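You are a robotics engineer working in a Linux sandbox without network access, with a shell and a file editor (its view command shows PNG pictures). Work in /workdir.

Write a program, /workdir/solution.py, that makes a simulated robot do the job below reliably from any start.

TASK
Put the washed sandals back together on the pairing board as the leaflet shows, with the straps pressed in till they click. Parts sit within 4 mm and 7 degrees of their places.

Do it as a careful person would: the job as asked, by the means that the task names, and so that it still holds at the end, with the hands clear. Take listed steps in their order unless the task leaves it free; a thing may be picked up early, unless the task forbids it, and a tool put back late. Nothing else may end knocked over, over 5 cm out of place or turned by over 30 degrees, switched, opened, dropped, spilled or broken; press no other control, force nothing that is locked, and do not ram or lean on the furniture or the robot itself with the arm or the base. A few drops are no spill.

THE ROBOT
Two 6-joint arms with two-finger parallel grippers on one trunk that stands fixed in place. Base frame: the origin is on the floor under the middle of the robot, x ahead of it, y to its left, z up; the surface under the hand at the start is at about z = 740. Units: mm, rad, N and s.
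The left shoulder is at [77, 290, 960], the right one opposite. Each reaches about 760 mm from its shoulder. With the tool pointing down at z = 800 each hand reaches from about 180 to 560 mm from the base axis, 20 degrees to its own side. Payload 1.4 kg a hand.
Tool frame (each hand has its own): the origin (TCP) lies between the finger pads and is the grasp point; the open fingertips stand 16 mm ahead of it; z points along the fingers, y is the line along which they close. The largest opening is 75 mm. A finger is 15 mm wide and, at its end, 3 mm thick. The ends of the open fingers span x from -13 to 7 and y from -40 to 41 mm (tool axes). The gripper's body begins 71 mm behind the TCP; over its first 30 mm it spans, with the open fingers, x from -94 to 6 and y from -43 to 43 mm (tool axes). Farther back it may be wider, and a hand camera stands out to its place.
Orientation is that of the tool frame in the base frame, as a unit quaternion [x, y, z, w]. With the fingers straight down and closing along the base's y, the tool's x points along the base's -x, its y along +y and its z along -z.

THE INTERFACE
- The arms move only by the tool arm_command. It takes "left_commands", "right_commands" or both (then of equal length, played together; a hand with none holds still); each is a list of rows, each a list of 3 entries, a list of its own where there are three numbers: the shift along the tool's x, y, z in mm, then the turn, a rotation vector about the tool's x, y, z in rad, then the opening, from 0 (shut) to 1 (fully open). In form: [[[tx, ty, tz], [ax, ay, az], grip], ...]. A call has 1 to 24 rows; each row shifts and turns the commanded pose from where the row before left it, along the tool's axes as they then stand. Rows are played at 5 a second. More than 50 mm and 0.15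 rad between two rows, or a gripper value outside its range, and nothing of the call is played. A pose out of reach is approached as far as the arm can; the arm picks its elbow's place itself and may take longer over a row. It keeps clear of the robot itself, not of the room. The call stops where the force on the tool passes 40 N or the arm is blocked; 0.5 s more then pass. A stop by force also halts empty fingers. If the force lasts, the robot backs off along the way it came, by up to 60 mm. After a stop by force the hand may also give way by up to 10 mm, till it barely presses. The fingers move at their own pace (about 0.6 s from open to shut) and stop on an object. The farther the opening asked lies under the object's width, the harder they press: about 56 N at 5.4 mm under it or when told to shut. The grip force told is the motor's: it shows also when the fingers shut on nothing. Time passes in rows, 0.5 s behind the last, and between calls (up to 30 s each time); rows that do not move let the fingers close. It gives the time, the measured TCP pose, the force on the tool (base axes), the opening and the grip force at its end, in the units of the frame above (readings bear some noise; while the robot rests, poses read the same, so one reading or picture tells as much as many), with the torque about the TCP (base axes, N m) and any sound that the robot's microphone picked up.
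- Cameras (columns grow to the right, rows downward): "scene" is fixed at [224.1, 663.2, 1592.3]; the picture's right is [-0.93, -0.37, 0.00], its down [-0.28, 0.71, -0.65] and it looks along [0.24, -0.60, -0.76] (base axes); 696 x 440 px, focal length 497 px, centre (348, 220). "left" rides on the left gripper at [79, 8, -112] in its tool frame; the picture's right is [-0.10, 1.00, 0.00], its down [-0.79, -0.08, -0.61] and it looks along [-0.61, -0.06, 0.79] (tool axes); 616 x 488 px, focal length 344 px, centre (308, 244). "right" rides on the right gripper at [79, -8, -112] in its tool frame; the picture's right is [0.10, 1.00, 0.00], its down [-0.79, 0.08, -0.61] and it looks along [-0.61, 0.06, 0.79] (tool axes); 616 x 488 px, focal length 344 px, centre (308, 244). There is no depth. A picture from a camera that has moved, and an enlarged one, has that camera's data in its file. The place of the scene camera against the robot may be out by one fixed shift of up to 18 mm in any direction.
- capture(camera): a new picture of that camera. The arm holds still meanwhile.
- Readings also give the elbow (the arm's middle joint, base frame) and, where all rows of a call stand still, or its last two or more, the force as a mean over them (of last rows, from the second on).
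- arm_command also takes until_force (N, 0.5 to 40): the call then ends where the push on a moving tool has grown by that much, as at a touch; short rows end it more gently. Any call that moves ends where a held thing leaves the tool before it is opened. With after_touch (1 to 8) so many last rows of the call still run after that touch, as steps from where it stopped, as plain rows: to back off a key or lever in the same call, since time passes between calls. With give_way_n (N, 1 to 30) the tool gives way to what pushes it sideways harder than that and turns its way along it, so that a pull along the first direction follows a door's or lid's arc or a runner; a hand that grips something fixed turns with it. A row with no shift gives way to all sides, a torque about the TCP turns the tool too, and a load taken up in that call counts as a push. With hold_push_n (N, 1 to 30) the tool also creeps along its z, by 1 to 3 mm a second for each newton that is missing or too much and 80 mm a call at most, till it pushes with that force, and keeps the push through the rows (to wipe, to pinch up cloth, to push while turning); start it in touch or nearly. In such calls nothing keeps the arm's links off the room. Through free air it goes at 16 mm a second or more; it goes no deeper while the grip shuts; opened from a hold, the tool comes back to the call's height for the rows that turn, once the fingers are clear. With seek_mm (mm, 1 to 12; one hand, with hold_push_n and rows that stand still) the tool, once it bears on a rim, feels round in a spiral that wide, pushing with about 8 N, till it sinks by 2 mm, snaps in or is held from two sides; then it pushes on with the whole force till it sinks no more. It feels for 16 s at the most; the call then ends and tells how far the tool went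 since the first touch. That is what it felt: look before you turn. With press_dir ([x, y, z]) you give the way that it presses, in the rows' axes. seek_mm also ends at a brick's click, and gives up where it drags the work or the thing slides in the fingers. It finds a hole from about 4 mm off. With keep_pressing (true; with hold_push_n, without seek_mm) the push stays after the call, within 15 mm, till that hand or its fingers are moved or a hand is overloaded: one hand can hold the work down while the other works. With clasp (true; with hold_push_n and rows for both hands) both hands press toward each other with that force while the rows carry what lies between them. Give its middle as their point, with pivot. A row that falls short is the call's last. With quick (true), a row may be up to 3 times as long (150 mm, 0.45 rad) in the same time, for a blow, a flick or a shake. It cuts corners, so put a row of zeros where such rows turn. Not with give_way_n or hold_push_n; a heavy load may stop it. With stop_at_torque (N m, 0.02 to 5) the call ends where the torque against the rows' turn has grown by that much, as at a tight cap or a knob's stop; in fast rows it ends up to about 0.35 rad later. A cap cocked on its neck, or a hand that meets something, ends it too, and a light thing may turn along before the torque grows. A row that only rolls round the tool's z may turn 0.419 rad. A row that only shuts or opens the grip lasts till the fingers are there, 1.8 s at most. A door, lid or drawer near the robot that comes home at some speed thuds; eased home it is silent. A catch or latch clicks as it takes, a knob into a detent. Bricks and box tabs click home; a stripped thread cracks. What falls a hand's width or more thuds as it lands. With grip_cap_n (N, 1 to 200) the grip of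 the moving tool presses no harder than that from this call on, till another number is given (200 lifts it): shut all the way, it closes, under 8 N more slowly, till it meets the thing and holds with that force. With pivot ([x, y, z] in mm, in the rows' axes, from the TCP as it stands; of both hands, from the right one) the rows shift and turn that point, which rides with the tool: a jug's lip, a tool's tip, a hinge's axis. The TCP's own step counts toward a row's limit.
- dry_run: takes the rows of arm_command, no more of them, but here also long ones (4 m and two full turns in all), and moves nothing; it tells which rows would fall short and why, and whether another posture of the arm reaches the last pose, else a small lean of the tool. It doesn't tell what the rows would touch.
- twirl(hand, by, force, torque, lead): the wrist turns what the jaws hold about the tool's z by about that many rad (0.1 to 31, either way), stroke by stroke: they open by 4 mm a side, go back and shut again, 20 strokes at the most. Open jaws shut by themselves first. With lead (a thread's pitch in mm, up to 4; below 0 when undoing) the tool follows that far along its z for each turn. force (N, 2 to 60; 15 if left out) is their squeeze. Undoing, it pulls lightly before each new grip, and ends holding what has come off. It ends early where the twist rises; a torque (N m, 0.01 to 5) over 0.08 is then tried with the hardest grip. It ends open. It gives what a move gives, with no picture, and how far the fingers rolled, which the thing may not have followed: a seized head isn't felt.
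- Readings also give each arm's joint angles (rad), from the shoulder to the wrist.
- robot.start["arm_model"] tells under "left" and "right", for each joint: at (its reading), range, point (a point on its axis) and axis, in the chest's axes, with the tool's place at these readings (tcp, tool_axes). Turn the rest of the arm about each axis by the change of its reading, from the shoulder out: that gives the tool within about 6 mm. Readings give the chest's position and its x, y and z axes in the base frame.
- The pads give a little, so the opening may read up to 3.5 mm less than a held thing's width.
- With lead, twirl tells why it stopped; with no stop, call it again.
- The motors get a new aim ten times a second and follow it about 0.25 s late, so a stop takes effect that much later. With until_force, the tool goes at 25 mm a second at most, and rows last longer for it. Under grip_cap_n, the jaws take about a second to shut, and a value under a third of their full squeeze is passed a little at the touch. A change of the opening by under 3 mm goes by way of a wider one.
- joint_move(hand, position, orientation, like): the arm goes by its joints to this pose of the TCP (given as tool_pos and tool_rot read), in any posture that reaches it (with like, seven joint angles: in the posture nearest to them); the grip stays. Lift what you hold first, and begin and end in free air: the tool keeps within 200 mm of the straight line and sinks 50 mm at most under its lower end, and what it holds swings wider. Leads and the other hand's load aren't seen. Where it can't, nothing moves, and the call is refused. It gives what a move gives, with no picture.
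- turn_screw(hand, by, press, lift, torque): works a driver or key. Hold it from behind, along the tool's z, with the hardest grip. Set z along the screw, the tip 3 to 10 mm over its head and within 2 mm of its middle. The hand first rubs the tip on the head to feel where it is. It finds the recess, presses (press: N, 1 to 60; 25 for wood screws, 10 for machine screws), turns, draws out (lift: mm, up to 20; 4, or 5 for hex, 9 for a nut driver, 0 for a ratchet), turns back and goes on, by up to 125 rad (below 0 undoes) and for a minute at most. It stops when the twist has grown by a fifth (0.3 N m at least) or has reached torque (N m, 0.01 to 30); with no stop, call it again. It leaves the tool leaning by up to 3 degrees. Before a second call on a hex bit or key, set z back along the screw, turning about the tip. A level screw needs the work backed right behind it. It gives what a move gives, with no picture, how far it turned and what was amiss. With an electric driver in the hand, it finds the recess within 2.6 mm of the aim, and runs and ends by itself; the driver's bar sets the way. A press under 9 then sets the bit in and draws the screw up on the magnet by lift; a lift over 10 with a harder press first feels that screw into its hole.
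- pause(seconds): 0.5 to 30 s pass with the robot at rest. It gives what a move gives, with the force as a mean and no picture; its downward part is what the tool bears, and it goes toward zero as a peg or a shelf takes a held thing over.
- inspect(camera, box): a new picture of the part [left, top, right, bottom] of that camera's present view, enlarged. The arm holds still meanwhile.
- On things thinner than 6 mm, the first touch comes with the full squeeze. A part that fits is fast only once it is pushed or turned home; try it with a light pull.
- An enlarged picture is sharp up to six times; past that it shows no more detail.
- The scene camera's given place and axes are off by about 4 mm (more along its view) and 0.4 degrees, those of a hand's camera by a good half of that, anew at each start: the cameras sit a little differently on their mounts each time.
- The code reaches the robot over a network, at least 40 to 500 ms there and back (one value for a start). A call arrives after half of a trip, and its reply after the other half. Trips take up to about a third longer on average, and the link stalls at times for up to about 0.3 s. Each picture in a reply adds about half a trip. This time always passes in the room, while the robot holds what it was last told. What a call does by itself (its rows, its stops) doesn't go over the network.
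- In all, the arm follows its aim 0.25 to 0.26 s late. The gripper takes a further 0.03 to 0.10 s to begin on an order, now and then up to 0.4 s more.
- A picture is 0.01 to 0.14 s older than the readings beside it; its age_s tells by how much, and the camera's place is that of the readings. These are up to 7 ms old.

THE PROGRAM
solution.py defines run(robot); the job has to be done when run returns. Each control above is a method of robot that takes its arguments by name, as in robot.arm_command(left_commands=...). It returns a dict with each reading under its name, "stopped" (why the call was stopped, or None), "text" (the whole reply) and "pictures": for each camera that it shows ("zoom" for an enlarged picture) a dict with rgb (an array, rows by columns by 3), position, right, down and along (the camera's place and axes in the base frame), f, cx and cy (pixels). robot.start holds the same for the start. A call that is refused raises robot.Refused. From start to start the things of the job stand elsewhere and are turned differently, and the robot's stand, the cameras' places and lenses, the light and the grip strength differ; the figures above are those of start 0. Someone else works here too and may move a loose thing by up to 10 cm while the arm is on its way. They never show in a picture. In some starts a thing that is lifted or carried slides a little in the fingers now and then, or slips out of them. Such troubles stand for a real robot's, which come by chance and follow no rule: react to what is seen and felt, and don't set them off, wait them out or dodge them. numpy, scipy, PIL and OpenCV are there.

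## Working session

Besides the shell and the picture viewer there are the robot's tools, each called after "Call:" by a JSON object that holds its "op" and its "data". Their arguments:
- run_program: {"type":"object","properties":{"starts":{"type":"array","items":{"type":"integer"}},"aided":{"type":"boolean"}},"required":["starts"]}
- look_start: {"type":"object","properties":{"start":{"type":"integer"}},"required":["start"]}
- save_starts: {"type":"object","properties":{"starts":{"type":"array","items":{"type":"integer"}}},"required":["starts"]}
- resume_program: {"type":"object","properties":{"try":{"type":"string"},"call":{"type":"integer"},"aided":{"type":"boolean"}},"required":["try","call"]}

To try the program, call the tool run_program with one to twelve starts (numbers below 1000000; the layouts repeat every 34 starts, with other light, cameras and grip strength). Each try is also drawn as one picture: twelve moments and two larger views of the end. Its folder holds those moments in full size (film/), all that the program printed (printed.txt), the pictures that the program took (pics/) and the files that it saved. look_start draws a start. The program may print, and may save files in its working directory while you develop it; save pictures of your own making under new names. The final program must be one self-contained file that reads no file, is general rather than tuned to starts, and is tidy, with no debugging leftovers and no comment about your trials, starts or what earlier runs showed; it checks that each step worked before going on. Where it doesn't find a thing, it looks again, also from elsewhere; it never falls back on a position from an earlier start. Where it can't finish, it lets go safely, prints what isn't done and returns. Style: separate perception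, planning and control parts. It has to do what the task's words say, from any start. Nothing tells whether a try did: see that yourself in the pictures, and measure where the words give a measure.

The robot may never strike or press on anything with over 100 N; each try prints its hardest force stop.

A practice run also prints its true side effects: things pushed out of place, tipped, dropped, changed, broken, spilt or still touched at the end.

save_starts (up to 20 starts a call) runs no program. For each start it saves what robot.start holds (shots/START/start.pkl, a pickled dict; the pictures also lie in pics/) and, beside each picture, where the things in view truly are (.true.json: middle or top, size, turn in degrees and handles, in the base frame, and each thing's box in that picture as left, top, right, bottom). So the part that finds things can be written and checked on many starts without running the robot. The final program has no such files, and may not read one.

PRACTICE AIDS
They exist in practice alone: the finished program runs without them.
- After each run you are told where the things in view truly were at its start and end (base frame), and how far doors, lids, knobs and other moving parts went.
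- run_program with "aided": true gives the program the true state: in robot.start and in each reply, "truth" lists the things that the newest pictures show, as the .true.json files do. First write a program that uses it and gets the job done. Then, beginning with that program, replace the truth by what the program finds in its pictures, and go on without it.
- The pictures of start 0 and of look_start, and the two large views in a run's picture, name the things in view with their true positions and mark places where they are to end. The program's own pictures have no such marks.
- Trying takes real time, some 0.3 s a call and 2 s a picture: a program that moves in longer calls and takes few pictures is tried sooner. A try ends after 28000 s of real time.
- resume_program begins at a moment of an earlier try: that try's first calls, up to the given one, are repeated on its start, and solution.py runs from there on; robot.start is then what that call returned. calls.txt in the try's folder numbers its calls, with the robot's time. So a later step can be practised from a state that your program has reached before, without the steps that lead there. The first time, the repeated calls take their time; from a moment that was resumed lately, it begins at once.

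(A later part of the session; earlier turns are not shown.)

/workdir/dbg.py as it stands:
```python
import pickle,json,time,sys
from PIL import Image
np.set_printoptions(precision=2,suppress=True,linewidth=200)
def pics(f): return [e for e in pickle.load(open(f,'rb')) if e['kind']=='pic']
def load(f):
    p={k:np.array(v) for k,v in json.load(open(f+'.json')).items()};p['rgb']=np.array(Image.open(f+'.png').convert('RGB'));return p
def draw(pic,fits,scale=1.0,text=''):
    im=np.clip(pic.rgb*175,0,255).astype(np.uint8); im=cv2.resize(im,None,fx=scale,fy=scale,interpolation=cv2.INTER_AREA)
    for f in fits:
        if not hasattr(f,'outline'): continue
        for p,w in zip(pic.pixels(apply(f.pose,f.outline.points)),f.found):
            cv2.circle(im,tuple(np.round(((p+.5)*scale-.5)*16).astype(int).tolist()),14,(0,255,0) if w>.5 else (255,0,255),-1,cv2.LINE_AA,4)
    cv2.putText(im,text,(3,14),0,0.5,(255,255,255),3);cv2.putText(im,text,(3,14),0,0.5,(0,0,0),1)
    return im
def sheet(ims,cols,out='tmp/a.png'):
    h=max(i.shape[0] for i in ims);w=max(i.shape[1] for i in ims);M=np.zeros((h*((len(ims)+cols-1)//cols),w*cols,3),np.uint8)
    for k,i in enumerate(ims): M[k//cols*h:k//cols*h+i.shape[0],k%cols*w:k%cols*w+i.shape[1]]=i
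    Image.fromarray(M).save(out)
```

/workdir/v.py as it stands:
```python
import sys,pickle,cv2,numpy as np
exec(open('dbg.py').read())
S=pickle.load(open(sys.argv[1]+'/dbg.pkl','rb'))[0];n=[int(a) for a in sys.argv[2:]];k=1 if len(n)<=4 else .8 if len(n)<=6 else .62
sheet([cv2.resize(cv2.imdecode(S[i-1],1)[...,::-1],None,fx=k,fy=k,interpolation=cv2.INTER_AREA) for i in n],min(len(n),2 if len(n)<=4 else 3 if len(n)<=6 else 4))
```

View /workdir/tmp/a.png

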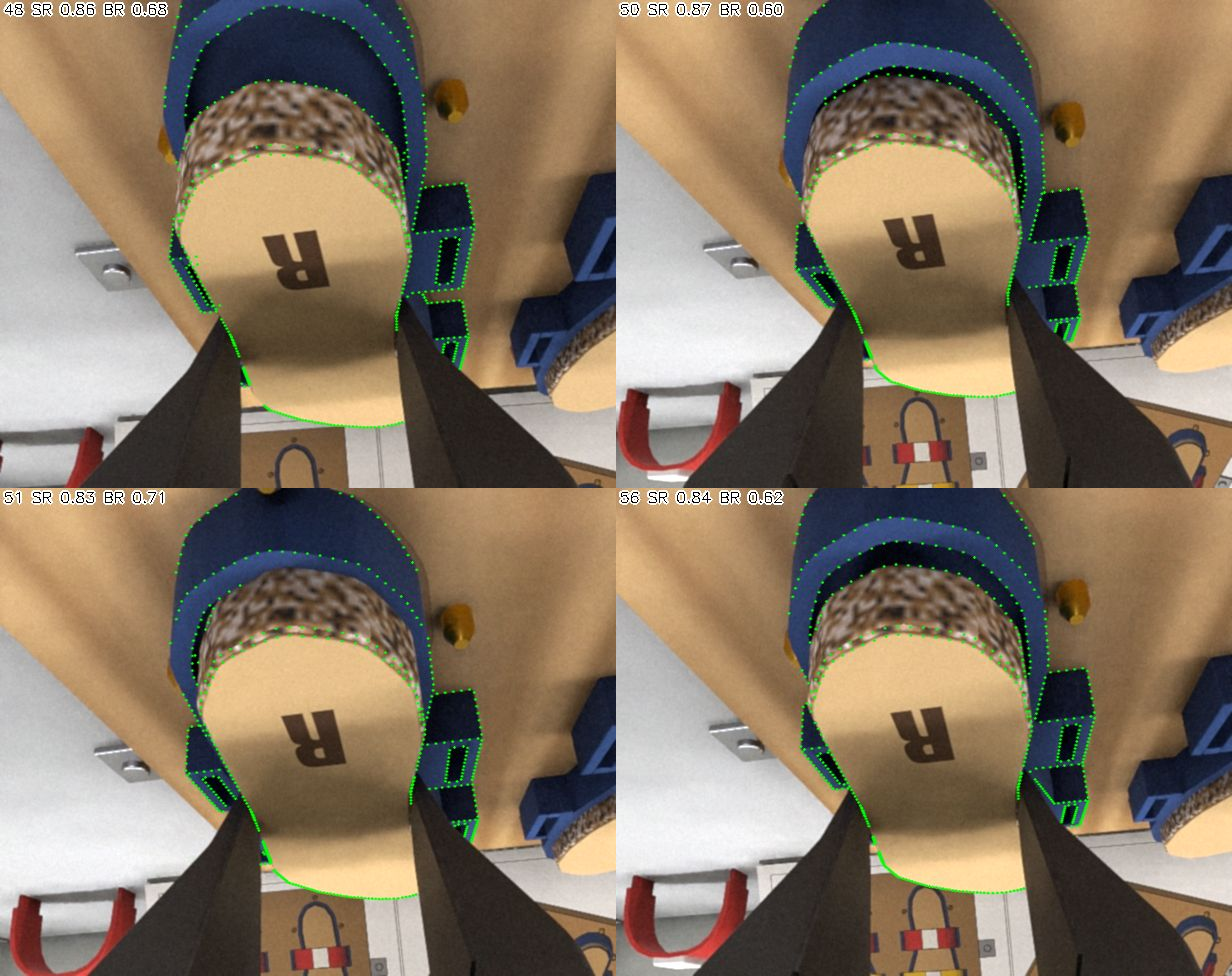

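```bash
cd /workdir && awk '$1>=338 && $1<=440' runs/019_start7/log.txt | cut -c1-110 | head -48; python3 v.py runs/019_start7 54 55 56 57 61 62
```

```text
 338       p52 r board 0.97/78 [ 1.1  1.6  0.9  0.2 -0.1  0.1] 
 338       p52 r SR 0.93/161 [-0.7  0.7  0.4 -0.1 -0.   0.2] 
 338       p52 r BR 0.92/94 [-0.9  0.2 -1.7 -0.2  0.2 -0.2] 
 338     sits BR [ 0.1  0.9  0.6 -0.1  0.1 -0.2]
 338 PUT_IN BR True ssD [ 0.1  0.9  0.6 -0.1  0.1 -0.2]
 338     drag [ 5.  26.7 17.5 16.5 10.2 11.1] sag [-1.5 -5.  -1.2 -4.9  1.8  0.3]
 338 PICK Y2 left cost 2.8 final 0 at 14 lean 50 cant -0 from 462,56,-40 to 449,157,75
 350       p53 l board 0.81/140 [-0.4 -2.9  0.6 -0.4  0.  -0. ] 
 350       p53 l Y2 0.90/125 [ 0.2 -0.  -0.2 -0.1 -0.   0.1] 
 350       p53 l R2 0.68/27 [-0.2  0.9  0.9 -0.   0.   0. ] 
 355       p54 l Y2 0.63/61 [-0.3 -1.  -0.7  0.2 -0.   0.2] 
 359   SLID p55 load Y2 0.61/56 [ 1.5 -1.6  0.8 -4.6 -2.7  0.1] 
 359   in hand [ 2.3 -1.2 -1.  -4.3 -2.9 -0.1] width 5.2 reaches 1
 369   SLID p56 load Y2 0.74/72 [ 2.9 -1.2  2.7 -2.5 -3.4  1.2] 
 372     forget Y2 put_down
 379    p57 found Y2 [446.5 128.2 754. ] yaw 78 tilt 90 share 0.82
 379 PICK Y2 right cost 3.0 final 0 at 14 lean 50 cant 0 from 452,151,78 to 402,112,165
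 392       p58 r Y2 0.95/112 [ 3.7  2.6  0.1 -0.1 -0.5 -0.3] 
 392       p58 r R1 0.98/57 [ 2.9 -0.2  0.4 -0.  -0.2  0.4] 
 396       p59 r Y2 0.85/80 [ 1.2  1.1 -1.3 -0.2 -0.2  0.2] 
 401   SLID p60 load Y2 0.89/90 [ 4.5 -1.8  1.4 -3.2 -3.6  2.5] 
 401   in hand [ 4.1 -1.6  2.  -3.6 -3.4  2.5] width 4.6 reaches 1
 409       p61 load Y2 0.89/87 [-0.2  0.  -0.2  0.  -0.2 -0.3] 
 412     forget Y2 put_down
 418       p62 r Y1 1.00/26 [-2.1 -1.   3.1 -0.4  0.2  0.2] 
 437       p63 l board 0.96/195 [-1.8 -1.5 -1.2  0.1  0.1 -0.1] 
 437       p63 l Y1 0.96/22 [-0.8  0.2  0.5  0.  -0.   0. ] 
 437       p63 l R1 0.97/37 [-0.4 -0.3  0.2 -0.   0.  -0.2] 
 437       p63 l R2 0.86/38 [-0.  -0.1  0.5 -0.   0.   0.1] 
 437    p63 found Y2 [427.  109.4 754. ] yaw 160 tilt 90 share 0.85
 437 PICK Y2 left cost 7.6 final 0 at 14 lean 0 cant 0 from 405,117,160 to 416,91,-60
```

View /workdir/tmp/a.png

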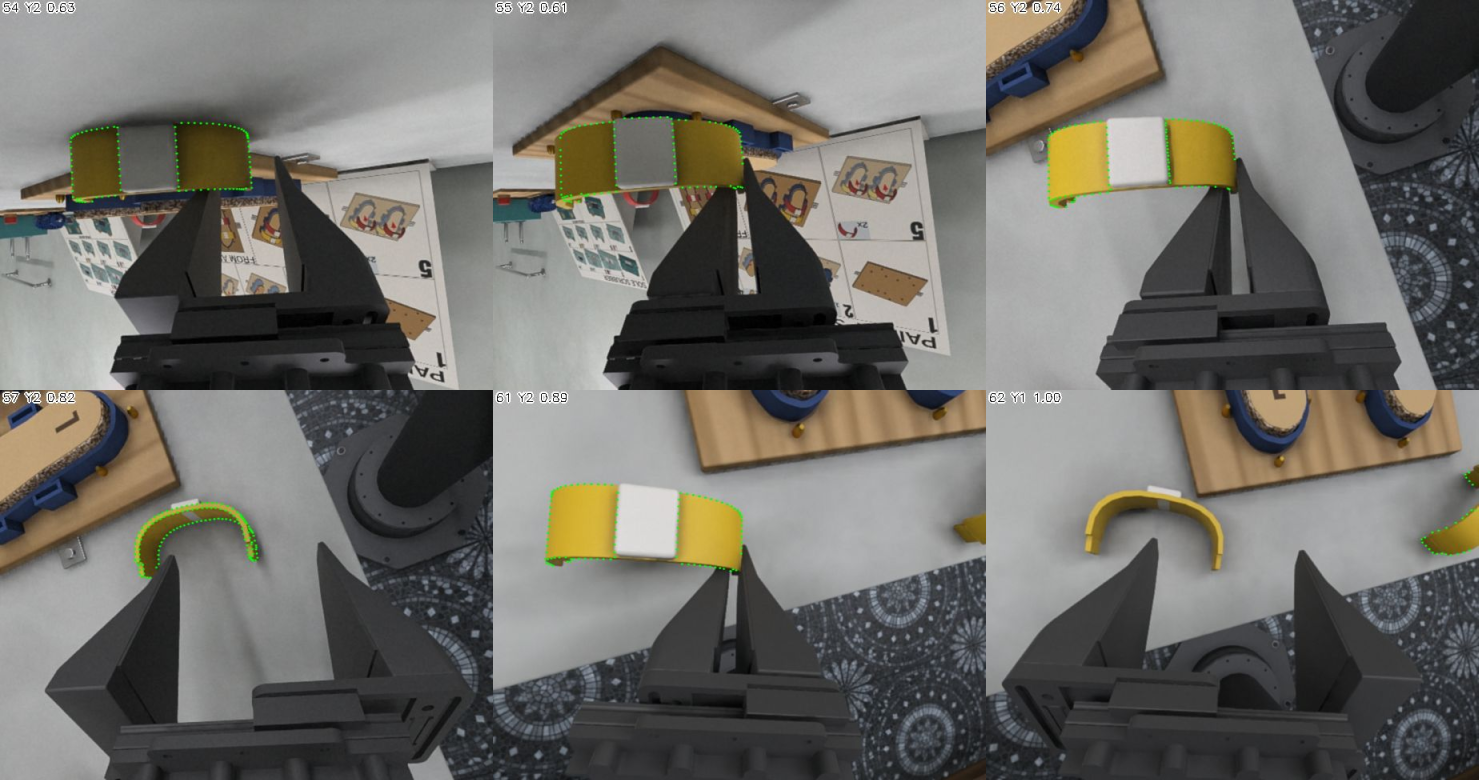

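```bash
cd /workdir && awk '($1>=274 && $1<=312)||($1>=829 && $1<=852)' runs/019_start7/log.txt | cut -c1-110 | head -48;awk '($1>=729)' runs/019_start13/log.txt | cut -c1-110; python3 v.py runs/019_start7 43 44 45 46 47 116
```

```text
 274       p42 l Y2 1.00/30 [-0.8 -0.2  0.3  0.1  0.1  0.2] 
 274    p42 found BR [425.1 200.  747. ] yaw 60 tilt 0 share 0.99
 274 PICK BR right cost 1.0 final 1 at -23 lean 35 cant 0 from 425,200,60 to 560,-105,0
 292       p43 r BR 0.99/133 [ 2.9  4.2  5.7  0.3 -0.7  0.3] 
 292       p43 r R1 0.98/43 [-1.4  0.1 -0.2  0.  -0.2 -0.2] 
 299       p44 r BR 0.96/184 [ 0.8  2.   4.   0.3 -0.5  0. ] 
 302       p45 r BR 0.96/191 [ 0.6  0.4  0.8  0.2 -0.1 -0.1] 
 306       p46 r BR 0.95/186 [ 0.  -2.5  0.7  0.  -0.1 -0.1] 
 312   SLID p47 load BR 0.95/120 [19.8 -0.3  2.   2.3  0.1  0.8] 
 312   in hand [17.6 -0.6  0.3  2.4  0.4  0.7] width 44.3 reaches 3
 829       p114 r board 0.91/115 [-1.  -2.4 -0.7 -0.1  0.2 -0.1] 
 829    p114 found Y2 [ 500.8 -209.2  754. ] yaw -75 tilt 90 share 0.82
 829 PICK Y2 left cost 6.1 final 0 at 14 lean 50 cant -0 from 507,-232,-75 to 401,-87,-165
 845       p115 l Y2 0.78/75 [ 5.3 -1.6 -1.5  0.4 -0.5  0.4] 
 845       p115 l R2 0.98/62 [ 0.7 -1.2  1.4 -0.1  0.3  0.4] 
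 852       p116 l Y2 0.61/50 [ 3.6 -0.8 -0.4  1.  -0.5  0.3] UNSEEN
 852     forget Y2 reach_round
 852 MISHAP p116 it is not between the fingers
 729 PUT_IN R2 True sssDPP [-0.  0.  0. -0. -0.  0.]
 729     drag [ 6.7 23.8 21.3 15.8 14.6  6.5] sag [  0.2 -11.   -4.5  -5.5  -0.2  -7.7]
 744       p116 l board 0.91/93 [ 0.2 -0.1  0.9 -0.1  0.  -0.1] 
 744       p116 l SL 0.70/48 [ 3.7 -0.5  1.   0.7  0.2 -0.2] 
 744     sits SL [ 1.1 -2.1  1.4  0.5  0.6  0.4]
 744       p116 l SR 0.74/67 [ 2.2  1.5  0.9 -1.2  0.2  0.4] 
 744     sits SR [-2.6 -0.9  2.1 -1.1  0.5 -2.3]
 744       p116 l BL 0.84/57 [-0.3  0.1  0.5  0.4 -0.6 -0.3] 
 744     sits BL [-0.1 -0.6  0.6  0.1 -0.3 -0.2]
 744       p116 l BR 0.42/37 [ 0.  -0.   0.2  0.  -0.4  0.1] UNSEEN
 744       p116 l Y2 0.92/60 [ 0.4 -0.  -0.  -0.7 -0.3  0. ] 
 744     sits Y2 [ 0.4  0.  -0.  -0.6 -0.2  0. ]
 744       p116 l Y1 0.84/57 [ 0.   0.1 -0.3  1.5 -0.2  0.4] 
 744     sits Y1 [ 0.   0.1 -0.2  1.3 -0.2  0.4]
 744       p116 l R1 0.96/84 [ 0.4  0.1 -0.2 -0.9 -0.1  0.1] 
 744     sits R1 [ 0.4  0.1 -0.1 -0.8 -0.1  0.1]
 744       p116 l R2 0.97/76 [ 0.8 -0.  -0.7  1.3 -0.2  0.8] 
 744     sits R2 [ 0.7 -0.  -0.5  1.2 -0.1  0.8]
 756       p117 r board 0.97/100 [-3.4  2.   1.   0.   0.1  0.3] 
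 756       p117 r SR 0.63/30 [ 1.3 -0.4 -1.   0.7 -0.1  0.1] 
 756       p117 r BR 0.60/24 [ 0.9  0.4 -1.4  0.8 -0.8  0. ] 
 756     sits BR [ 0.7  0.3 -0.8  0.7 -0.6  0.2]
 756 CHECK views 2 empty []
 762 END pics 117 real 526 cpu 47
```

View /workdir/tmp/a.png

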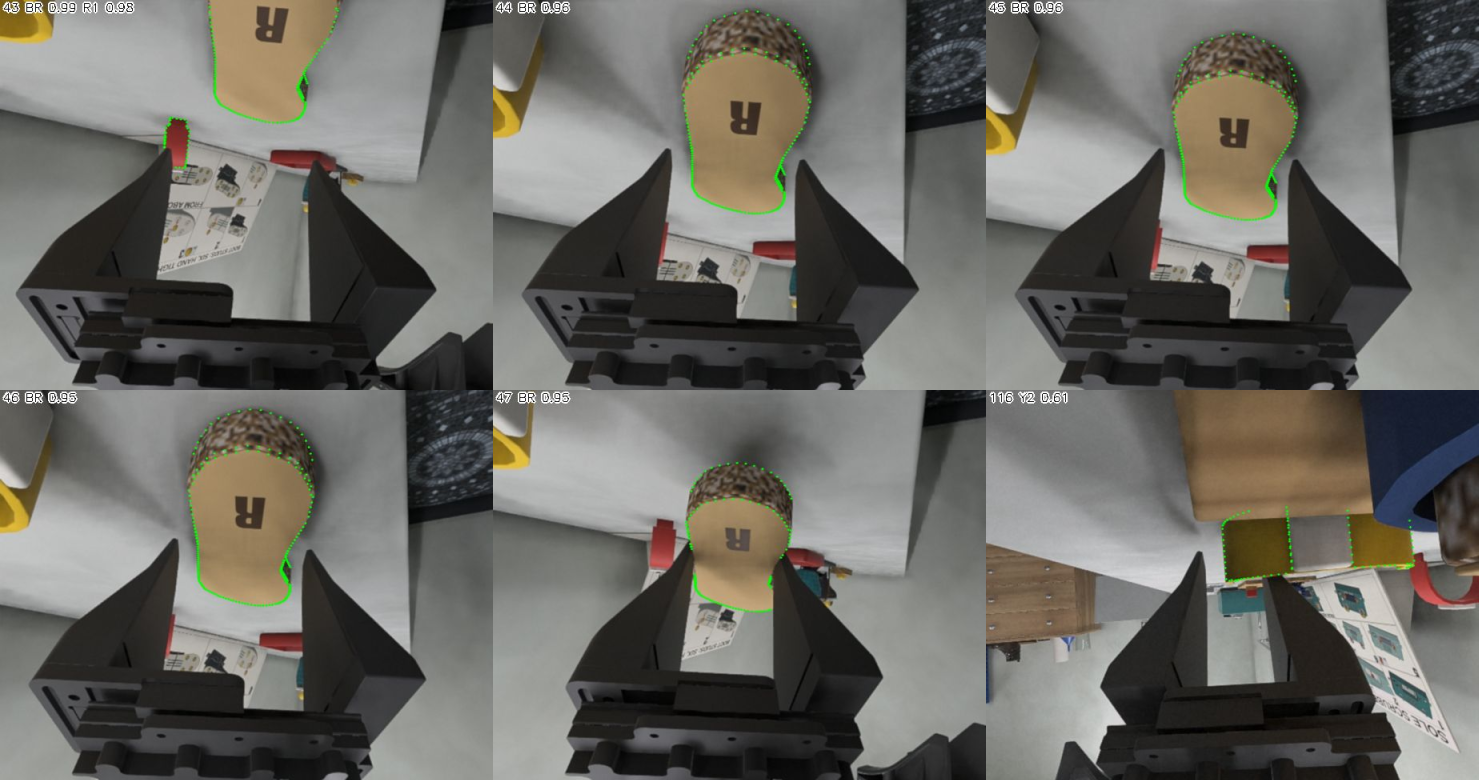

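```bash
cd /workdir && ls && wc -l src/* && cat src/g_arm.py
```

```text
L
__pycache__
backl.py
base.py
bundle.py
bundle2.py
chk.py
data6.pkl
data7.pkl
dbg.py
ed.py
errfit.py
findtest.py
fing.py
grip.py
init_fit.py
layouts.py
look.py
mk.sh
mont.py
obs.pkl
obs2.pkl
pics
plantest.py
plotj.py
rect.py
runs
shots
solution.py
src
start0
stiff.py
survey.py
tmp
v.py
   175 src/a_geom.py
   189 src/b_shapes.py
   208 src/c_edges.py
   156 src/d_world.py
   185 src/e_find.py
   301 src/f_plan.py
   132 src/g_arm.py
   415 src/h_job.py
    56 src/x_base.py
   101 src/x_debug.py
    26 src/x_exp.py
    33 src/x_probe.py
    13 src/x_run.py
  1990 total
# ======================================================================================
# Control: one soft arm. Each joint trails its aim by its friction, so the aims lead by
# that much; how much is learnt from every move.
# ======================================================================================

STIFFNESS = np.array([80.0, 80.0, 80.0, 10.0, 10.0, 10.0]) * 1000
JOINT_LEVERS = np.array([480.0, 480.0, 350.0, 270.0, 250.0, 250.0])
SHOULDER = np.eye(6)[1]
# The way each joint last moves in a swoop, and how far it comes.
SWOOP_SENSE = np.array([-1.0, 1.0, 1.0, -1.0, 1.0, -1.0])
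SWOOP_RUN = np.array([0.018, 0.042, 0.036, 0.03, 0.028, 0.028])


class Mishap(Exception):
    """Something went otherwise than planned; the step begins again from a new look."""


def paced(corners, pace):
    """Joint angles row by row through these corners, at up to `pace` mm a row, easing in and out."""
    corners = np.array(corners)
    marks = np.concatenate([[0], np.cumsum(np.abs(np.diff(corners, axis=0) * JOINT_LEVERS).max(1) + 1e-6)])
    left, step = [0.0], 2.0
    while left[-1] + step < marks[-1]:
        left.append(left[-1] + step)
        step = min(pace, 1.7 * step, 8.0 + 0.45 * (marks[-1] - left[-1]))
    return np.column_stack([np.interp(marks[-1] - np.array(left[::-1]), marks, column) for column in corners.T])


class Arm:
    def __init__(self, robot, world, hand):
        self.robot, self.world, self.hand = robot, world, hand
        self.drag, self.sag = np.array([6.0, 22.0, 20.0, 14.0, 10.0, 9.0]) / 1000, np.zeros(6)
        self.swoop_lag, self.clicks = None, 0
        self.take(robot.start)
        self.aim, self.grip = self.joints, min(1.0, self.opening / FULL_OPENING)

    def take(self, reply):
        """Keep a reply's readings. The tool's place is read more finely than the joints and sharpens them."""
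        joints = joints_from_reading(self.hand, reply[self.hand + "_joint angles"])
        moves = jacobian(self.hand, joints)[:3]
        gap = reply[self.hand + "_tool_pos"] - tool_pose(self.hand, joints)[:3, 3]
        self.joints = joints + moves.T @ np.linalg.solve(moves @ moves.T + 200.0 ** 2 * np.eye(3), gap)
        self.opening, self.reply = reply[self.hand + "_gripper_width"], reply
        self.world.note_reading(self.hand, self.joints, self.opening)
        heard = " ".join(line for line in reply.get("text", "").splitlines() if line.startswith("heard"))
        self.clicks += ("snap" in heard) - ("pop" in heard)

    def reset_aim(self):
        """Make the aim known again, at the place where the arm is."""
        T = tool_pose(self.hand, self.joints)
        self.aim = self.joints
        try:
            self.take(self.robot.joint_move(hand=self.hand, position=T[:3, 3].tolist(),
                                            orientation=Rotation.from_matrix(T[:3, :3]).as_quat().tolist(),
                                            like=list(self.reply[self.hand + "_joint angles"])))
        except self.robot.Refused:
            pass

    def play(self, aims):
        """Send these aims, a row each or more."""
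        rows = []
        for aim in aims:
            whole = inv(tool_pose(self.hand, self.aim)) @ tool_pose(self.hand, aim)
            parts = 1 + int(max(norm(whole[:3, 3]) / 46, norm(turn_of(whole)) / 0.14))
            poses = [tool_pose(self.hand, q) for q in np.linspace(self.aim, aim, parts + 1)]
            steps = [inv(a) @ b for a, b in zip(poses, poses[1:])]
            rows += [[step[:3, 3].tolist(), turn_of(step).tolist(), self.grip] for step in steps]
            self.aim = aim
        for first in range(0, len(rows), 24):
            try:
                self.take(self.robot.arm_command(**{self.hand + "_commands": rows[first:first + 24]}))
                trouble = self.reply["stopped"]
            except self.robot.Refused as refusal:
                trouble = str(refusal)
            if trouble:
                self.reset_aim()
                raise Mishap(f"the {self.hand} arm did not get there: {trouble}")

    def follow(self, path, still=5):
        """Make the readings follow a path, row by row, and come to rest."""
        aims, last, sense, run = [self.aim], self.joints, np.zeros(6), np.zeros(6)
        for joints in path:
            step = joints - last
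            moving = (np.abs(step) > 0.001) | (step * sense > 0)
            run = np.where(moving, np.abs(step) + run * (step * sense > 0), run)
            sense, last = np.where(moving, np.sign(step), sense), np.where(moving, joints, last)
            aims.append(np.where(moving, joints + self.sag + sense * self.drag, aims[-1]).clip(JOINT_LOW, JOINT_HIGH))
        self.play(aims[1:] + aims[-1:] * still)
        return sense * (run > 0.012)

    def move(self, *corners, pace=40.0, still=4):
        """Go through free air, and learn from what is left over at the end."""
        self.learn(self.follow(paced((self.joints,) + corners, pace), still))
        self.swoop_lag = None

    def learn(self, sense):
        surprise = np.clip(self.aim - self.joints - self.sag - sense * self.drag, -0.02, 0.02) * np.abs(sense)
        self.sag += 0.25 * surprise
        self.drag = np.clip(self.drag + 0.2 * sense * surprise, 0, 0.05)

    def swoop(self, goal):
        """Lift the hand and bring it to these joints, the shoulder last.

        The joints stick and jump in small moves, but this one gesture leaves them short by the same amount each
        time, so that it can be allowed for.
        """
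        first = self.swoop_lag is None
        lag = self.sag + SWOOP_SENSE * self.drag if first else self.swoop_lag
        aim, back = goal + lag, -SWOOP_SENSE * (SWOOP_RUN + 2 * self.drag)
        up, aside = back * SHOULDER, back * (1 - SHOULDER)
        lifted = np.where(SHOULDER > 0, aim + up, self.aim)
        aims = [(self.aim + lifted) / 2, lifted] + [aim + up + share * aside for share in (0.6, 1, 1, 0.5, 0.17, 0, 0)]
        self.play(np.clip(aims + [aim + share * up for share in (0.5, 0.3, 0.15, 0, 0, 0)], JOINT_LOW, JOINT_HIGH))
        self.swoop_lag = lag + (1.0 if first else 0.6) * (self.aim - self.joints - lag)

    def dip(self, turn):
        """After a swoop, go on down by the shoulder alone."""
        self.play([self.aim + share * turn * SHOULDER for share in (0.4, 0.7, 1, 1, 1)])

    def push_down(self, force):
        """Push down so many newtons harder, with each joint bearing its share, so that none gives way."""
        lead = -force * jacobian(self.hand, self.joints)[2] / STIFFNESS
        self.play([self.aim + share * lead for share in (0.5, 1, 1, 1)])

    def relax(self):
        self.play(np.linspace(self.aim, self.joints + self.sag, 4)[1:])

    def set_fingers(self, opening, rows=1):
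        self.grip = float(np.clip(opening / FULL_OPENING, 0, 1))
        self.play([self.aim] * rows)
```

```bash
cd /workdir && cat src/h_job.py
```

```text
# ======================================================================================
# Control: looking and moving about, picking things up and putting them down.
# ======================================================================================

# Points of the left half of the table that a survey looks at, in two rounds.
SURVEY_POINTS = [[(430, 80), (380, 340), (560, 360), (690, 300)], [(330, 40), (480, 540), (760, 320), (300, 480)]]


def survey_views(turns):
    """Views of the whole table, as (hand, point, distance, from which side)."""
    return [(hand, np.array([x, y * SIDE[hand], TABLE_Z]), 400, turn * SIDE[hand])
            for turn in turns for points in SURVEY_POINTS for hand in HANDS for x, y in points]


def views_of(point, distance):
    hand = "left" if point[1] > 0 else "right"
    hands = [hand, OTHER[hand] if abs(point[1]) < 150 else hand, hand]
    return [(hand, np.array([*point[:2], TABLE_Z]), distance, turn * SIDE[hand]) for hand, turn in zip(hands, (0, -1.0, 0.9))]


class Bench:
    """The robot with what it knows of its table."""

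    def __init__(self, robot, kinds):
        self.robot, self.world, self.chance = robot, World(kinds), np.random.default_rng(0)
        self.arms = {hand: Arm(robot, self.world, hand) for hand in HANDS}
        self.first_pictures = {hand: Picture(robot.start["pictures"][hand]) for hand in HANDS}
        self.board, self.parked = self.world.things[0], set()
        for hand in HANDS:
            self.world.find_mount(hand, self.first_pictures[hand])

    def planner(self, thing=None):
        return Planner(self.world, thing, self.chance)

    def loose(self):
        return [thing for thing in self.world.riders(None) if thing is not self.board]

    def misfit(self, thing, T):
        """A thing's shift and turn from a pose."""
        offsets = [offset_of(inv(T) @ self.world.pose_of(thing) @ twin) for twin in thing.kind.twins]
        return min(offsets, key=lambda offset: norm(offset[3:]))

    def picture(self, hand, points=None):
        """A new picture from a hand, enlarged on these points if there are any."""
        whole = self.first_pictures[hand]
        if points is None:
            return Picture(self.robot.capture(camera=hand)["pictures"][hand], whole.grey)
        pixels = whole.pixels(apply(inv(self.world.camera(hand)), points)).clip(0, whole.size)
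        size = whole.size * np.clip(((np.ptp(pixels, axis=0) + 30) / whole.size).max(), 0.25, 1.0)
        corner = ((pixels.min(0) + pixels.max(0) - size) / 2).clip(0, whole.size - size)
        box = np.round([*corner, *(corner + size)]).astype(int).tolist()
        return Picture(self.robot.inspect(camera=hand, box=box)["pictures"]["zoom"], whole.grey)

    def look_round(self, hand):
        search = Search(self.world, hand, self.picture(hand))
        search.check_known([self.board] + self.loose(), self.loose())
        search.find_missing()

    def survey(self, views, enough):
        """Take one view after another till enough has been found."""
        for hand, *view in views:
            if enough():
                return
            self.travel(hand, self.planner().viewpoint(hand, *view))
            self.look_round(hand)

    def travel(self, hand, joints, load=None):
        self.park(OTHER[hand])
        self.parked.discard(hand)
        arm = self.arms[hand]
        if load is None:
            arm.grip = 1.0
        arm.move(*self.planner(load).route(hand, joints), pace=42.0 if load is None else 30.0)

    def park(self, hand):
        if hand not in self.parked:
            rest = hand_down((270, 450 * SIDE[hand], 960), 0.6 * SIDE[hand], 0.2)
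            self.arms[hand].move(*self.planner().route(hand, solve_joints(hand, rest)[0]), still=2)
            self.parked.add(hand)

    def pick(self, thing, plan):
        world, hand, arm = self.world, plan.hand, self.arms[plan.hand]
        planner, planned = self.planner(thing), thing.pose
        self.travel(hand, planner.raised(hand, drawn_up(planned @ plan.grasp, 28), 27))
        self.look_round(hand)
        if thing.pose is None or np.any(np.abs(self.misfit(thing, planned)) > 12 * FREE):
            raise Mishap("it is not where it was seen before")
        grasp = min((twin @ plan.grasp for twin in thing.kind.twins),
                    key=lambda G: norm(turn_of(inv(planned @ plan.grasp) @ thing.pose @ G)))
        arm.grip = plan.opening / FULL_OPENING
        self.reach_round(hand, thing, grasp)
        arm.set_fingers(0, rows=3)
        if abs(arm.opening - plan.width) > 4 or arm.opening < EMPTY_GRIP:
            raise Mishap("the fingers did not close on it")
        world.put(thing, thing.pose, FREE, hand)
        arm.move(planner.raised(hand, world.pose_of(hand), 25), planner.raised(hand, world.pose_of(hand), 45), pace=15.0)
        self.look_at_load(hand, thing, 2.0)

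    def reach_round(self, hand, thing, grasp):
        """Bring the open fingers down on either side of a thing."""
        world, arm = self.world, self.arms[hand]
        slack, short = np.array([2.5, 3.5, 1.6] if thing.kind.flat else [3.5, 3.5, 3.0]), np.zeros(6)
        for attempt in range(6):
            above, goal = (world.joints_for(hand, drawn_up(thing.pose @ grasp, rise)) + short
                           for rise in (16 if attempt else 28, 0))
            arm.follow([*paced([arm.joints, above], 12.0), above, *paced([above, goal], 12.0)], still=4)
            short += 0.7 * np.clip(goal - arm.joints - short, -0.03, 0.03)
            world.loosen(thing, RESTING + 0.2 * FREE)
            if not world.observe(hand, self.picture(hand), thing):
                world.forget(thing)
                raise Mishap("it is not between the fingers")
            gap = (inv(thing.pose) @ world.pose_of(hand) - grasp)[:3, 3]
            if np.all(np.abs(gap) < slack * (1 + 0.15 * attempt)):
                return
        raise Mishap("the fingers do not get round it")

    def look_at_load(self, hand, thing, slide, base=None, points=None):
        """See how a held thing sits in the fingers now, and where its base is."""
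        world = self.world
        if self.arms[hand].opening < EMPTY_GRIP:
            raise Mishap("it has slipped out of the fingers")
        picture = self.picture(hand, points)
        if base not in (None, self.board):
            world.loosen(base, slide * RESTING)
        base_seen = base is None or world.observe(hand, picture, base)
        if not Search(world, hand, picture).find_load(thing, slide):
            raise Mishap("it is not seen in the fingers")
        if not base_seen and not world.observe(hand, picture, base):
            raise Mishap(f"the {base.name} is not seen in its place")

    def put_down(self, hand, thing, goal):
        self.travel(hand, self.planner(thing).raised(hand, goal @ inv(thing.pose), 35), thing)
        self.look_at_load(hand, thing, 1.0)
        lowest = apply(goal, thing.kind.shape.corners)[:, 2].min()
        self.arms[hand].follow(paced([self.arms[hand].joints,
                                      self.planner(thing).raised(hand, goal @ inv(thing.pose), TABLE_Z - lowest - 2)], 10.0))
        self.world.forget(thing)
        self.withdraw(hand)
        self.look_round(hand)

    def withdraw(self, hand):
        """Open the fingers, a little at first, and draw them up and away."""
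        arm = self.arms[hand]
        arm.relax()
        arm.set_fingers(arm.opening + 18, rows=2)
        planner, T = self.planner(), drawn_up(self.world.pose_of(hand), 25)
        arm.move(planner.raised(hand, T, 0), planner.raised(hand, T, 30), pace=15.0, still=2)
        arm.set_fingers(FULL_OPENING)

    def free_hands(self):
        """After a mishap: put down what is still held, and lift the hand clear."""
        for hand in set(HANDS) - self.parked:
            for thing in self.world.riders(hand):
                if self.arms[hand].opening > EMPTY_GRIP:
                    place = self.planner(thing).nearest_free_place(hand)
                    if place is not None:
                        return self.put_down(hand, thing, place)
                self.world.forget(thing)
            self.withdraw(hand)


# ======================================================================================
# Control: the job.
# ======================================================================================

MOST_TRIES = 12
HOVER_GAP, DIP = 3.5, 7.0
# After each miss, a part is aimed this far aside from where its seat is seen.
ASIDE = [(0, 0), (0, 0), (0, 0.9), (0, -0.9), (0.8, 0), (-0.8, 0), (0, 1.8), (0, -1.8)]
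PUSHES = (4.0, 3.0, 3.0, 3.0)


class Seat:
    """Where a part belongs: its pose on a base, and how deep it goes down between pegs, rim or slots.

    At the height `mouth` over its seat it has to be within `play` of its place.
    """

    def __init__(self, world, side, name, kind, base, place, depth, mouth, play):
        self.world, self.side, self.name, self.kind, self.base = world, side, f"{side} {name}", kind, base
        self.place, self.depth, self.mouth, self.play, self.tries = pose(place), depth, mouth, play, 0

    @property
    def part(self):
        return next((thing for thing in self.world.riders(self.base) if thing.kind is self.kind), None)


def leaflet_steps(world):
    """The seats of each step of the leaflet, in its order."""
    board, soles = world.things[0], dict(zip(HANDS, world.things[1:3]))
    yield [Seat(world, side, "sole", SOLES[side], board, (*SEAT * (1, SIDE[side]), 0), PEG_HEIGHT, 4.0, 1.8)
           for side in HANDS]
    yield [Seat(world, side, "footbed", BEDS[side], soles[side], SOLE_FLOOR * UP, SOLE_HEIGHT - SOLE_FLOOR, 5.5, 1.0)
           for side in HANDS]
    for name, colour in (("toe strap", YELLOW), ("instep strap", RED)):
        place = (STRAP_X[colour], 0, SOLE_HEIGHT - TAB_LENGTH)
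        yield [Seat(world, side, name, STRAPS[colour], soles[side], place, TAB_LENGTH, TAB_LENGTH, 0.85) for side in HANDS]


class Job(Bench):
    def __init__(self, robot):
        kinds = [("board", BOARD)] + [(f"{side} sole", SOLES[side]) for side in HANDS]
        kinds += [(f"{side} footbed", BEDS[side]) for side in HANDS]
        kinds += [("toe strap", STRAPS[YELLOW])] * 2 + [("instep strap", STRAPS[RED])] * 2
        super().__init__(robot, kinds)
        self.steps = list(leaflet_steps(self.world))
        self.seats = sum(self.steps, [])

    def run(self):
        self.guarded("survey", self.begin)
        for _ in range(3):
            while (seat := self.next_seat()) is not None:
                seat.tries += 1
                if not self.guarded(seat.name, self.advance, seat) and seat.tries % 3 == 0:
                    self.guarded("check", self.check_seats)
            self.guarded("check", self.check_seats)
            if self.next_seat() is None:
                break
        for hand in HANDS:
            self.guarded("parking", self.park, hand)
        empty = [seat.name for seat in self.seats if seat.part is None]
        print("Not done: " + ", ".join(empty) if empty else "Both sandals are together.")

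    def guarded(self, name, step, *args):
        """Take a step. If it goes wrong, say so and get the hands free."""
        try:
            step(*args)
            return True
        except Mishap as mishap:
            print(f"{name}: {mishap}")
        for _ in range(3):
            try:
                self.free_hands()
                break
            except Mishap as mishap:
                print(f"{name}, letting go: {mishap}")
        return False

    def begin(self):
        for arm in self.arms.values():
            arm.reset_aim()
        self.survey(survey_views([0.0]), lambda: len(self.world.known()) == len(self.world.things))

    def next_seat(self):
        """An empty seat of the first step that is not done, unless that step has been given up."""
        for step in self.steps:
            empty = [seat for seat in step if seat.part is None]
            if empty:
                seat = min(empty, key=lambda seat: seat.tries // 4)
                return seat if seat.tries < MOST_TRIES else None
        return None

    def home(self, seat):
        return self.world.pose_of(seat.base) @ seat.place

    def new_click(self):
        """Whether more straps have clicked home than are counted as seated."""
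        seated = sum(seat.part is not None and not seat.kind.flat for seat in self.seats)
        return sum(arm.clicks for arm in self.arms.values()) > seated

    def sits(self, thing, seat):
        error = self.misfit(thing, self.home(seat))
        if seat.kind.flat:
            return norm(error[:2]) < 3.3 and error[2] < 2.2 and abs(error[3]) < 0.07 and abs(error[4]) < 0.025
        return norm(error[:3]) < 4 and norm(error[3:]) < 0.12

    def advance(self, seat):
        """Bring a seat's part one carry nearer to it."""
        thing = self.part_for(seat)
        if self.sits(thing, seat) and (seat.kind.flat or self.new_click()):
            self.world.put(thing, thing.pose, FREE, seat.base)
            return
        plan, others = None, [other for other in self.loose() if other is not thing]
        in_the_way = [other for other in others if self.distance(other, seat.kind, self.home(seat)) < 8]
        if not in_the_way:
            plan = self.planner(thing).transfer(self.arrivals(seat, [0.0]), whim=0.3 * (seat.tries - 1))
            in_the_way = [other for other in others for T in (thing.pose, self.home(seat))
                          if self.distance(other, seat.kind, T) < 70]
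        while plan is None and in_the_way:
            thing = in_the_way.pop(self.chance.integers(len(in_the_way)))
            plan = self.planner(thing).transfer()
        if plan is None:
            self.world.forget(self.part_for(seat))
            raise Mishap("no hand can get at it")
        self.pick(thing, plan)
        if plan.final:
            self.put_in(plan.hand, thing, seat)
        else:
            self.put_down(plan.hand, thing, plan.goal)

    def distance(self, thing, kind, T):
        """About how far, seen from above, a thing is from a part of this kind at this pose."""
        own, other = apply(thing.pose, thing.kind.underside), apply(T, kind.underside)
        return norm((own[:, None] - other)[..., :2]).min()

    def part_for(self, seat):
        spare = [thing for thing in self.world.things if thing.kind is seat.kind and thing.carrier is None]
        for thing in spare:
            if thing.pose is None and thing.last_place is not None:
                self.survey(views_of(thing.last_place, 330), lambda: thing.pose is not None)
        self.survey(survey_views([0.0, 0.9, -0.9]), lambda: any(thing.pose is not None for thing in spare))
        found = [thing for thing in spare if thing.pose is not None]
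        if not found:
            seat.tries += MOST_TRIES // 2
            raise Mishap("it was not found")
        return max(found, key=lambda thing: SIDE[seat.side] * thing.pose[1, 3] + 2000 * self.sits(thing, seat))

    def arrivals(self, seat, tilts):
        """The poses in which a part may arrive at its seat."""
        T = shifted(self.home(seat), 4 * UP)
        return np.array([T @ pose(turn=(0, tilt, 0)) @ twin for twin in seat.kind.twins for tilt in tilts])

    def put_in(self, hand, thing, seat):
        world, arm = self.world, self.arms[hand]
        place = self.way_in(hand, thing, seat)
        self.travel(hand, self.planner(thing).raised(hand, world.pose_of(seat.base) @ place @ inv(thing.pose), 36), thing)
        self.look_at_load(hand, thing, 1.0, seat.base)
        try:
            self.insert(hand, thing, seat, self.way_in(hand, thing, seat))
        except Mishap:
            if not self.new_click():
                raise
        if seat.kind.flat:
            world.put(thing, world.pose_of(thing), 2 * FREE, seat.base)
        else:
            world.put(thing, self.home(seat), 0.5 * FREE, seat.base)
        self.withdraw(hand)
        if seat.kind.flat and self.doubtful(hand, [seat]):
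            self.check_seats()

    def way_in(self, hand, thing, seat):
        """The pose on its base that a part can best be brought to, as it sits in the fingers."""
        tilts = [0.0, 0.03, -0.03] if seat.kind.flat else [0.0, 0.04, -0.04, 0.08, -0.08]
        goals = self.arrivals(seat, tilts)
        tools = goals @ inv(thing.pose)
        costs = strain(self.world.joints_for(hand, tools), 0.5) + 30 * np.tile(np.abs(tilts), len(seat.kind.twins))
        costs += self.planner(thing).ground.crowding(shifted(tools, 3 * UP), self.arms[hand].opening)
        if not np.isfinite(costs).any():
            raise Mishap("it sits too crookedly in the fingers")
        return inv(self.world.pose_of(seat.base)) @ shifted(goals[costs.argmin()], -4 * UP)

    def insert(self, hand, thing, seat, place):
        """Line a part up just over its seat, dip it in and press it home."""
        world, arm = self.world, self.arms[hand]
        for aside in ASIDE:
            turn = self.line_up(hand, thing, seat, shifted(place, (*aside, seat.mouth)))
            if not self.new_click():
                arm.dip(turn)
            if self.new_click():
                return
            if self.look_closely(hand, thing, seat, 1.0) < seat.depth - 1.5:
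                home = world.joints_for(hand, world.pose_of(seat.base) @ place @ inv(thing.pose))
                arm.follow(np.linspace(arm.joints, home, 4)[1:], still=2)
                for force in () if seat.kind.flat else PUSHES:
                    if not self.new_click():
                        arm.push_down(force)
                if seat.kind.flat or self.new_click():
                    return
                arm.relax()
        raise Mishap("it does not go in")

    def line_up(self, hand, thing, seat, mouth):
        """Hover where the shoulder alone will take a part through this pose on its base. Gives the turn for that."""
        world, arm, feet = self.world, self.arms[hand], thing.kind.feet
        for attempt in range(8):
            target = world.pose_of(seat.base) @ mouth
            goal = world.joints_for(hand, target @ inv(thing.pose))
            if not np.isfinite(strain(goal, 0.25)):
                raise Mishap("it has slid too far in the fingers")
            lever = -jacobian(hand, goal, target[:3, 3])[2, 1]
            arm.swoop(goal - SHOULDER * (seat.depth + HOVER_GAP + 2 * (arm.swoop_lag is None) - seat.mouth) / lever)
            height = self.look_closely(hand, thing, seat, 0.3)
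            target = world.pose_of(seat.base) @ mouth
            turn = (world.pose_of(thing)[2, 3] - target[2, 3]) / lever
            landing = inv(target) @ world.tool_at(hand, arm.joints + turn * SHOULDER) @ thing.pose
            miss = np.abs(apply(landing, feet) - feet)[:, :2].max()
            if miss < seat.play * (1 + 0.15 * attempt) or height < seat.depth - 2.5 or self.new_click():
                return turn + DIP / lever
        raise Mishap("it cannot be lined up")

    def look_closely(self, hand, thing, seat, slide):
        """Look at a held part and its seat. Gives how high the part's highest foot still is."""
        points = None if seat.base is self.board else apply(self.home(seat), level(oblong(-15, 0, 130, 110), 0))
        self.look_at_load(hand, thing, slide, seat.base, points)
        return apply(inv(self.home(seat)) @ self.world.pose_of(thing), thing.kind.feet)[:, 2].max()

    def doubtful(self, hand, seats):
        """Those of these seats whose parts a new picture does not show in their places."""
        world, picture = self.world, self.picture(hand)
        world.observe(hand, picture, self.board)
        parts = [seat.part for seat in seats]
        for base in {seat.base for seat in seats} - {self.board, *parts}:
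            world.loosen(base, RESTING)
            world.observe(hand, picture, base)
        for part in parts:
            world.loosen(part, FREE)
        return [seat for seat in seats if not (world.observe(hand, picture, seat.part) and self.sits(seat.part, seat))]

    def check_seats(self):
        """Look over the board. A part that is not seen in its place from any side counts as loose again."""
        world, seats = self.world, [seat for seat in self.seats if seat.part is not None]
        for hand, *view in views_of(self.board.pose[:3, 3], 300) if seats else ():
            self.travel(hand, self.planner().viewpoint(hand, *view))
            seats = self.doubtful(hand, seats)
            if not seats:
                return
            for seat in seats:
                world.loosen(seat.part, 4 * FREE)
        for seat in seats:
            print(f"{seat.name}: it does not sit in its place")
            world.put(seat.part, world.pose_of(seat.part), 3 * FREE)


def run(robot):
    Job(robot).run()
```

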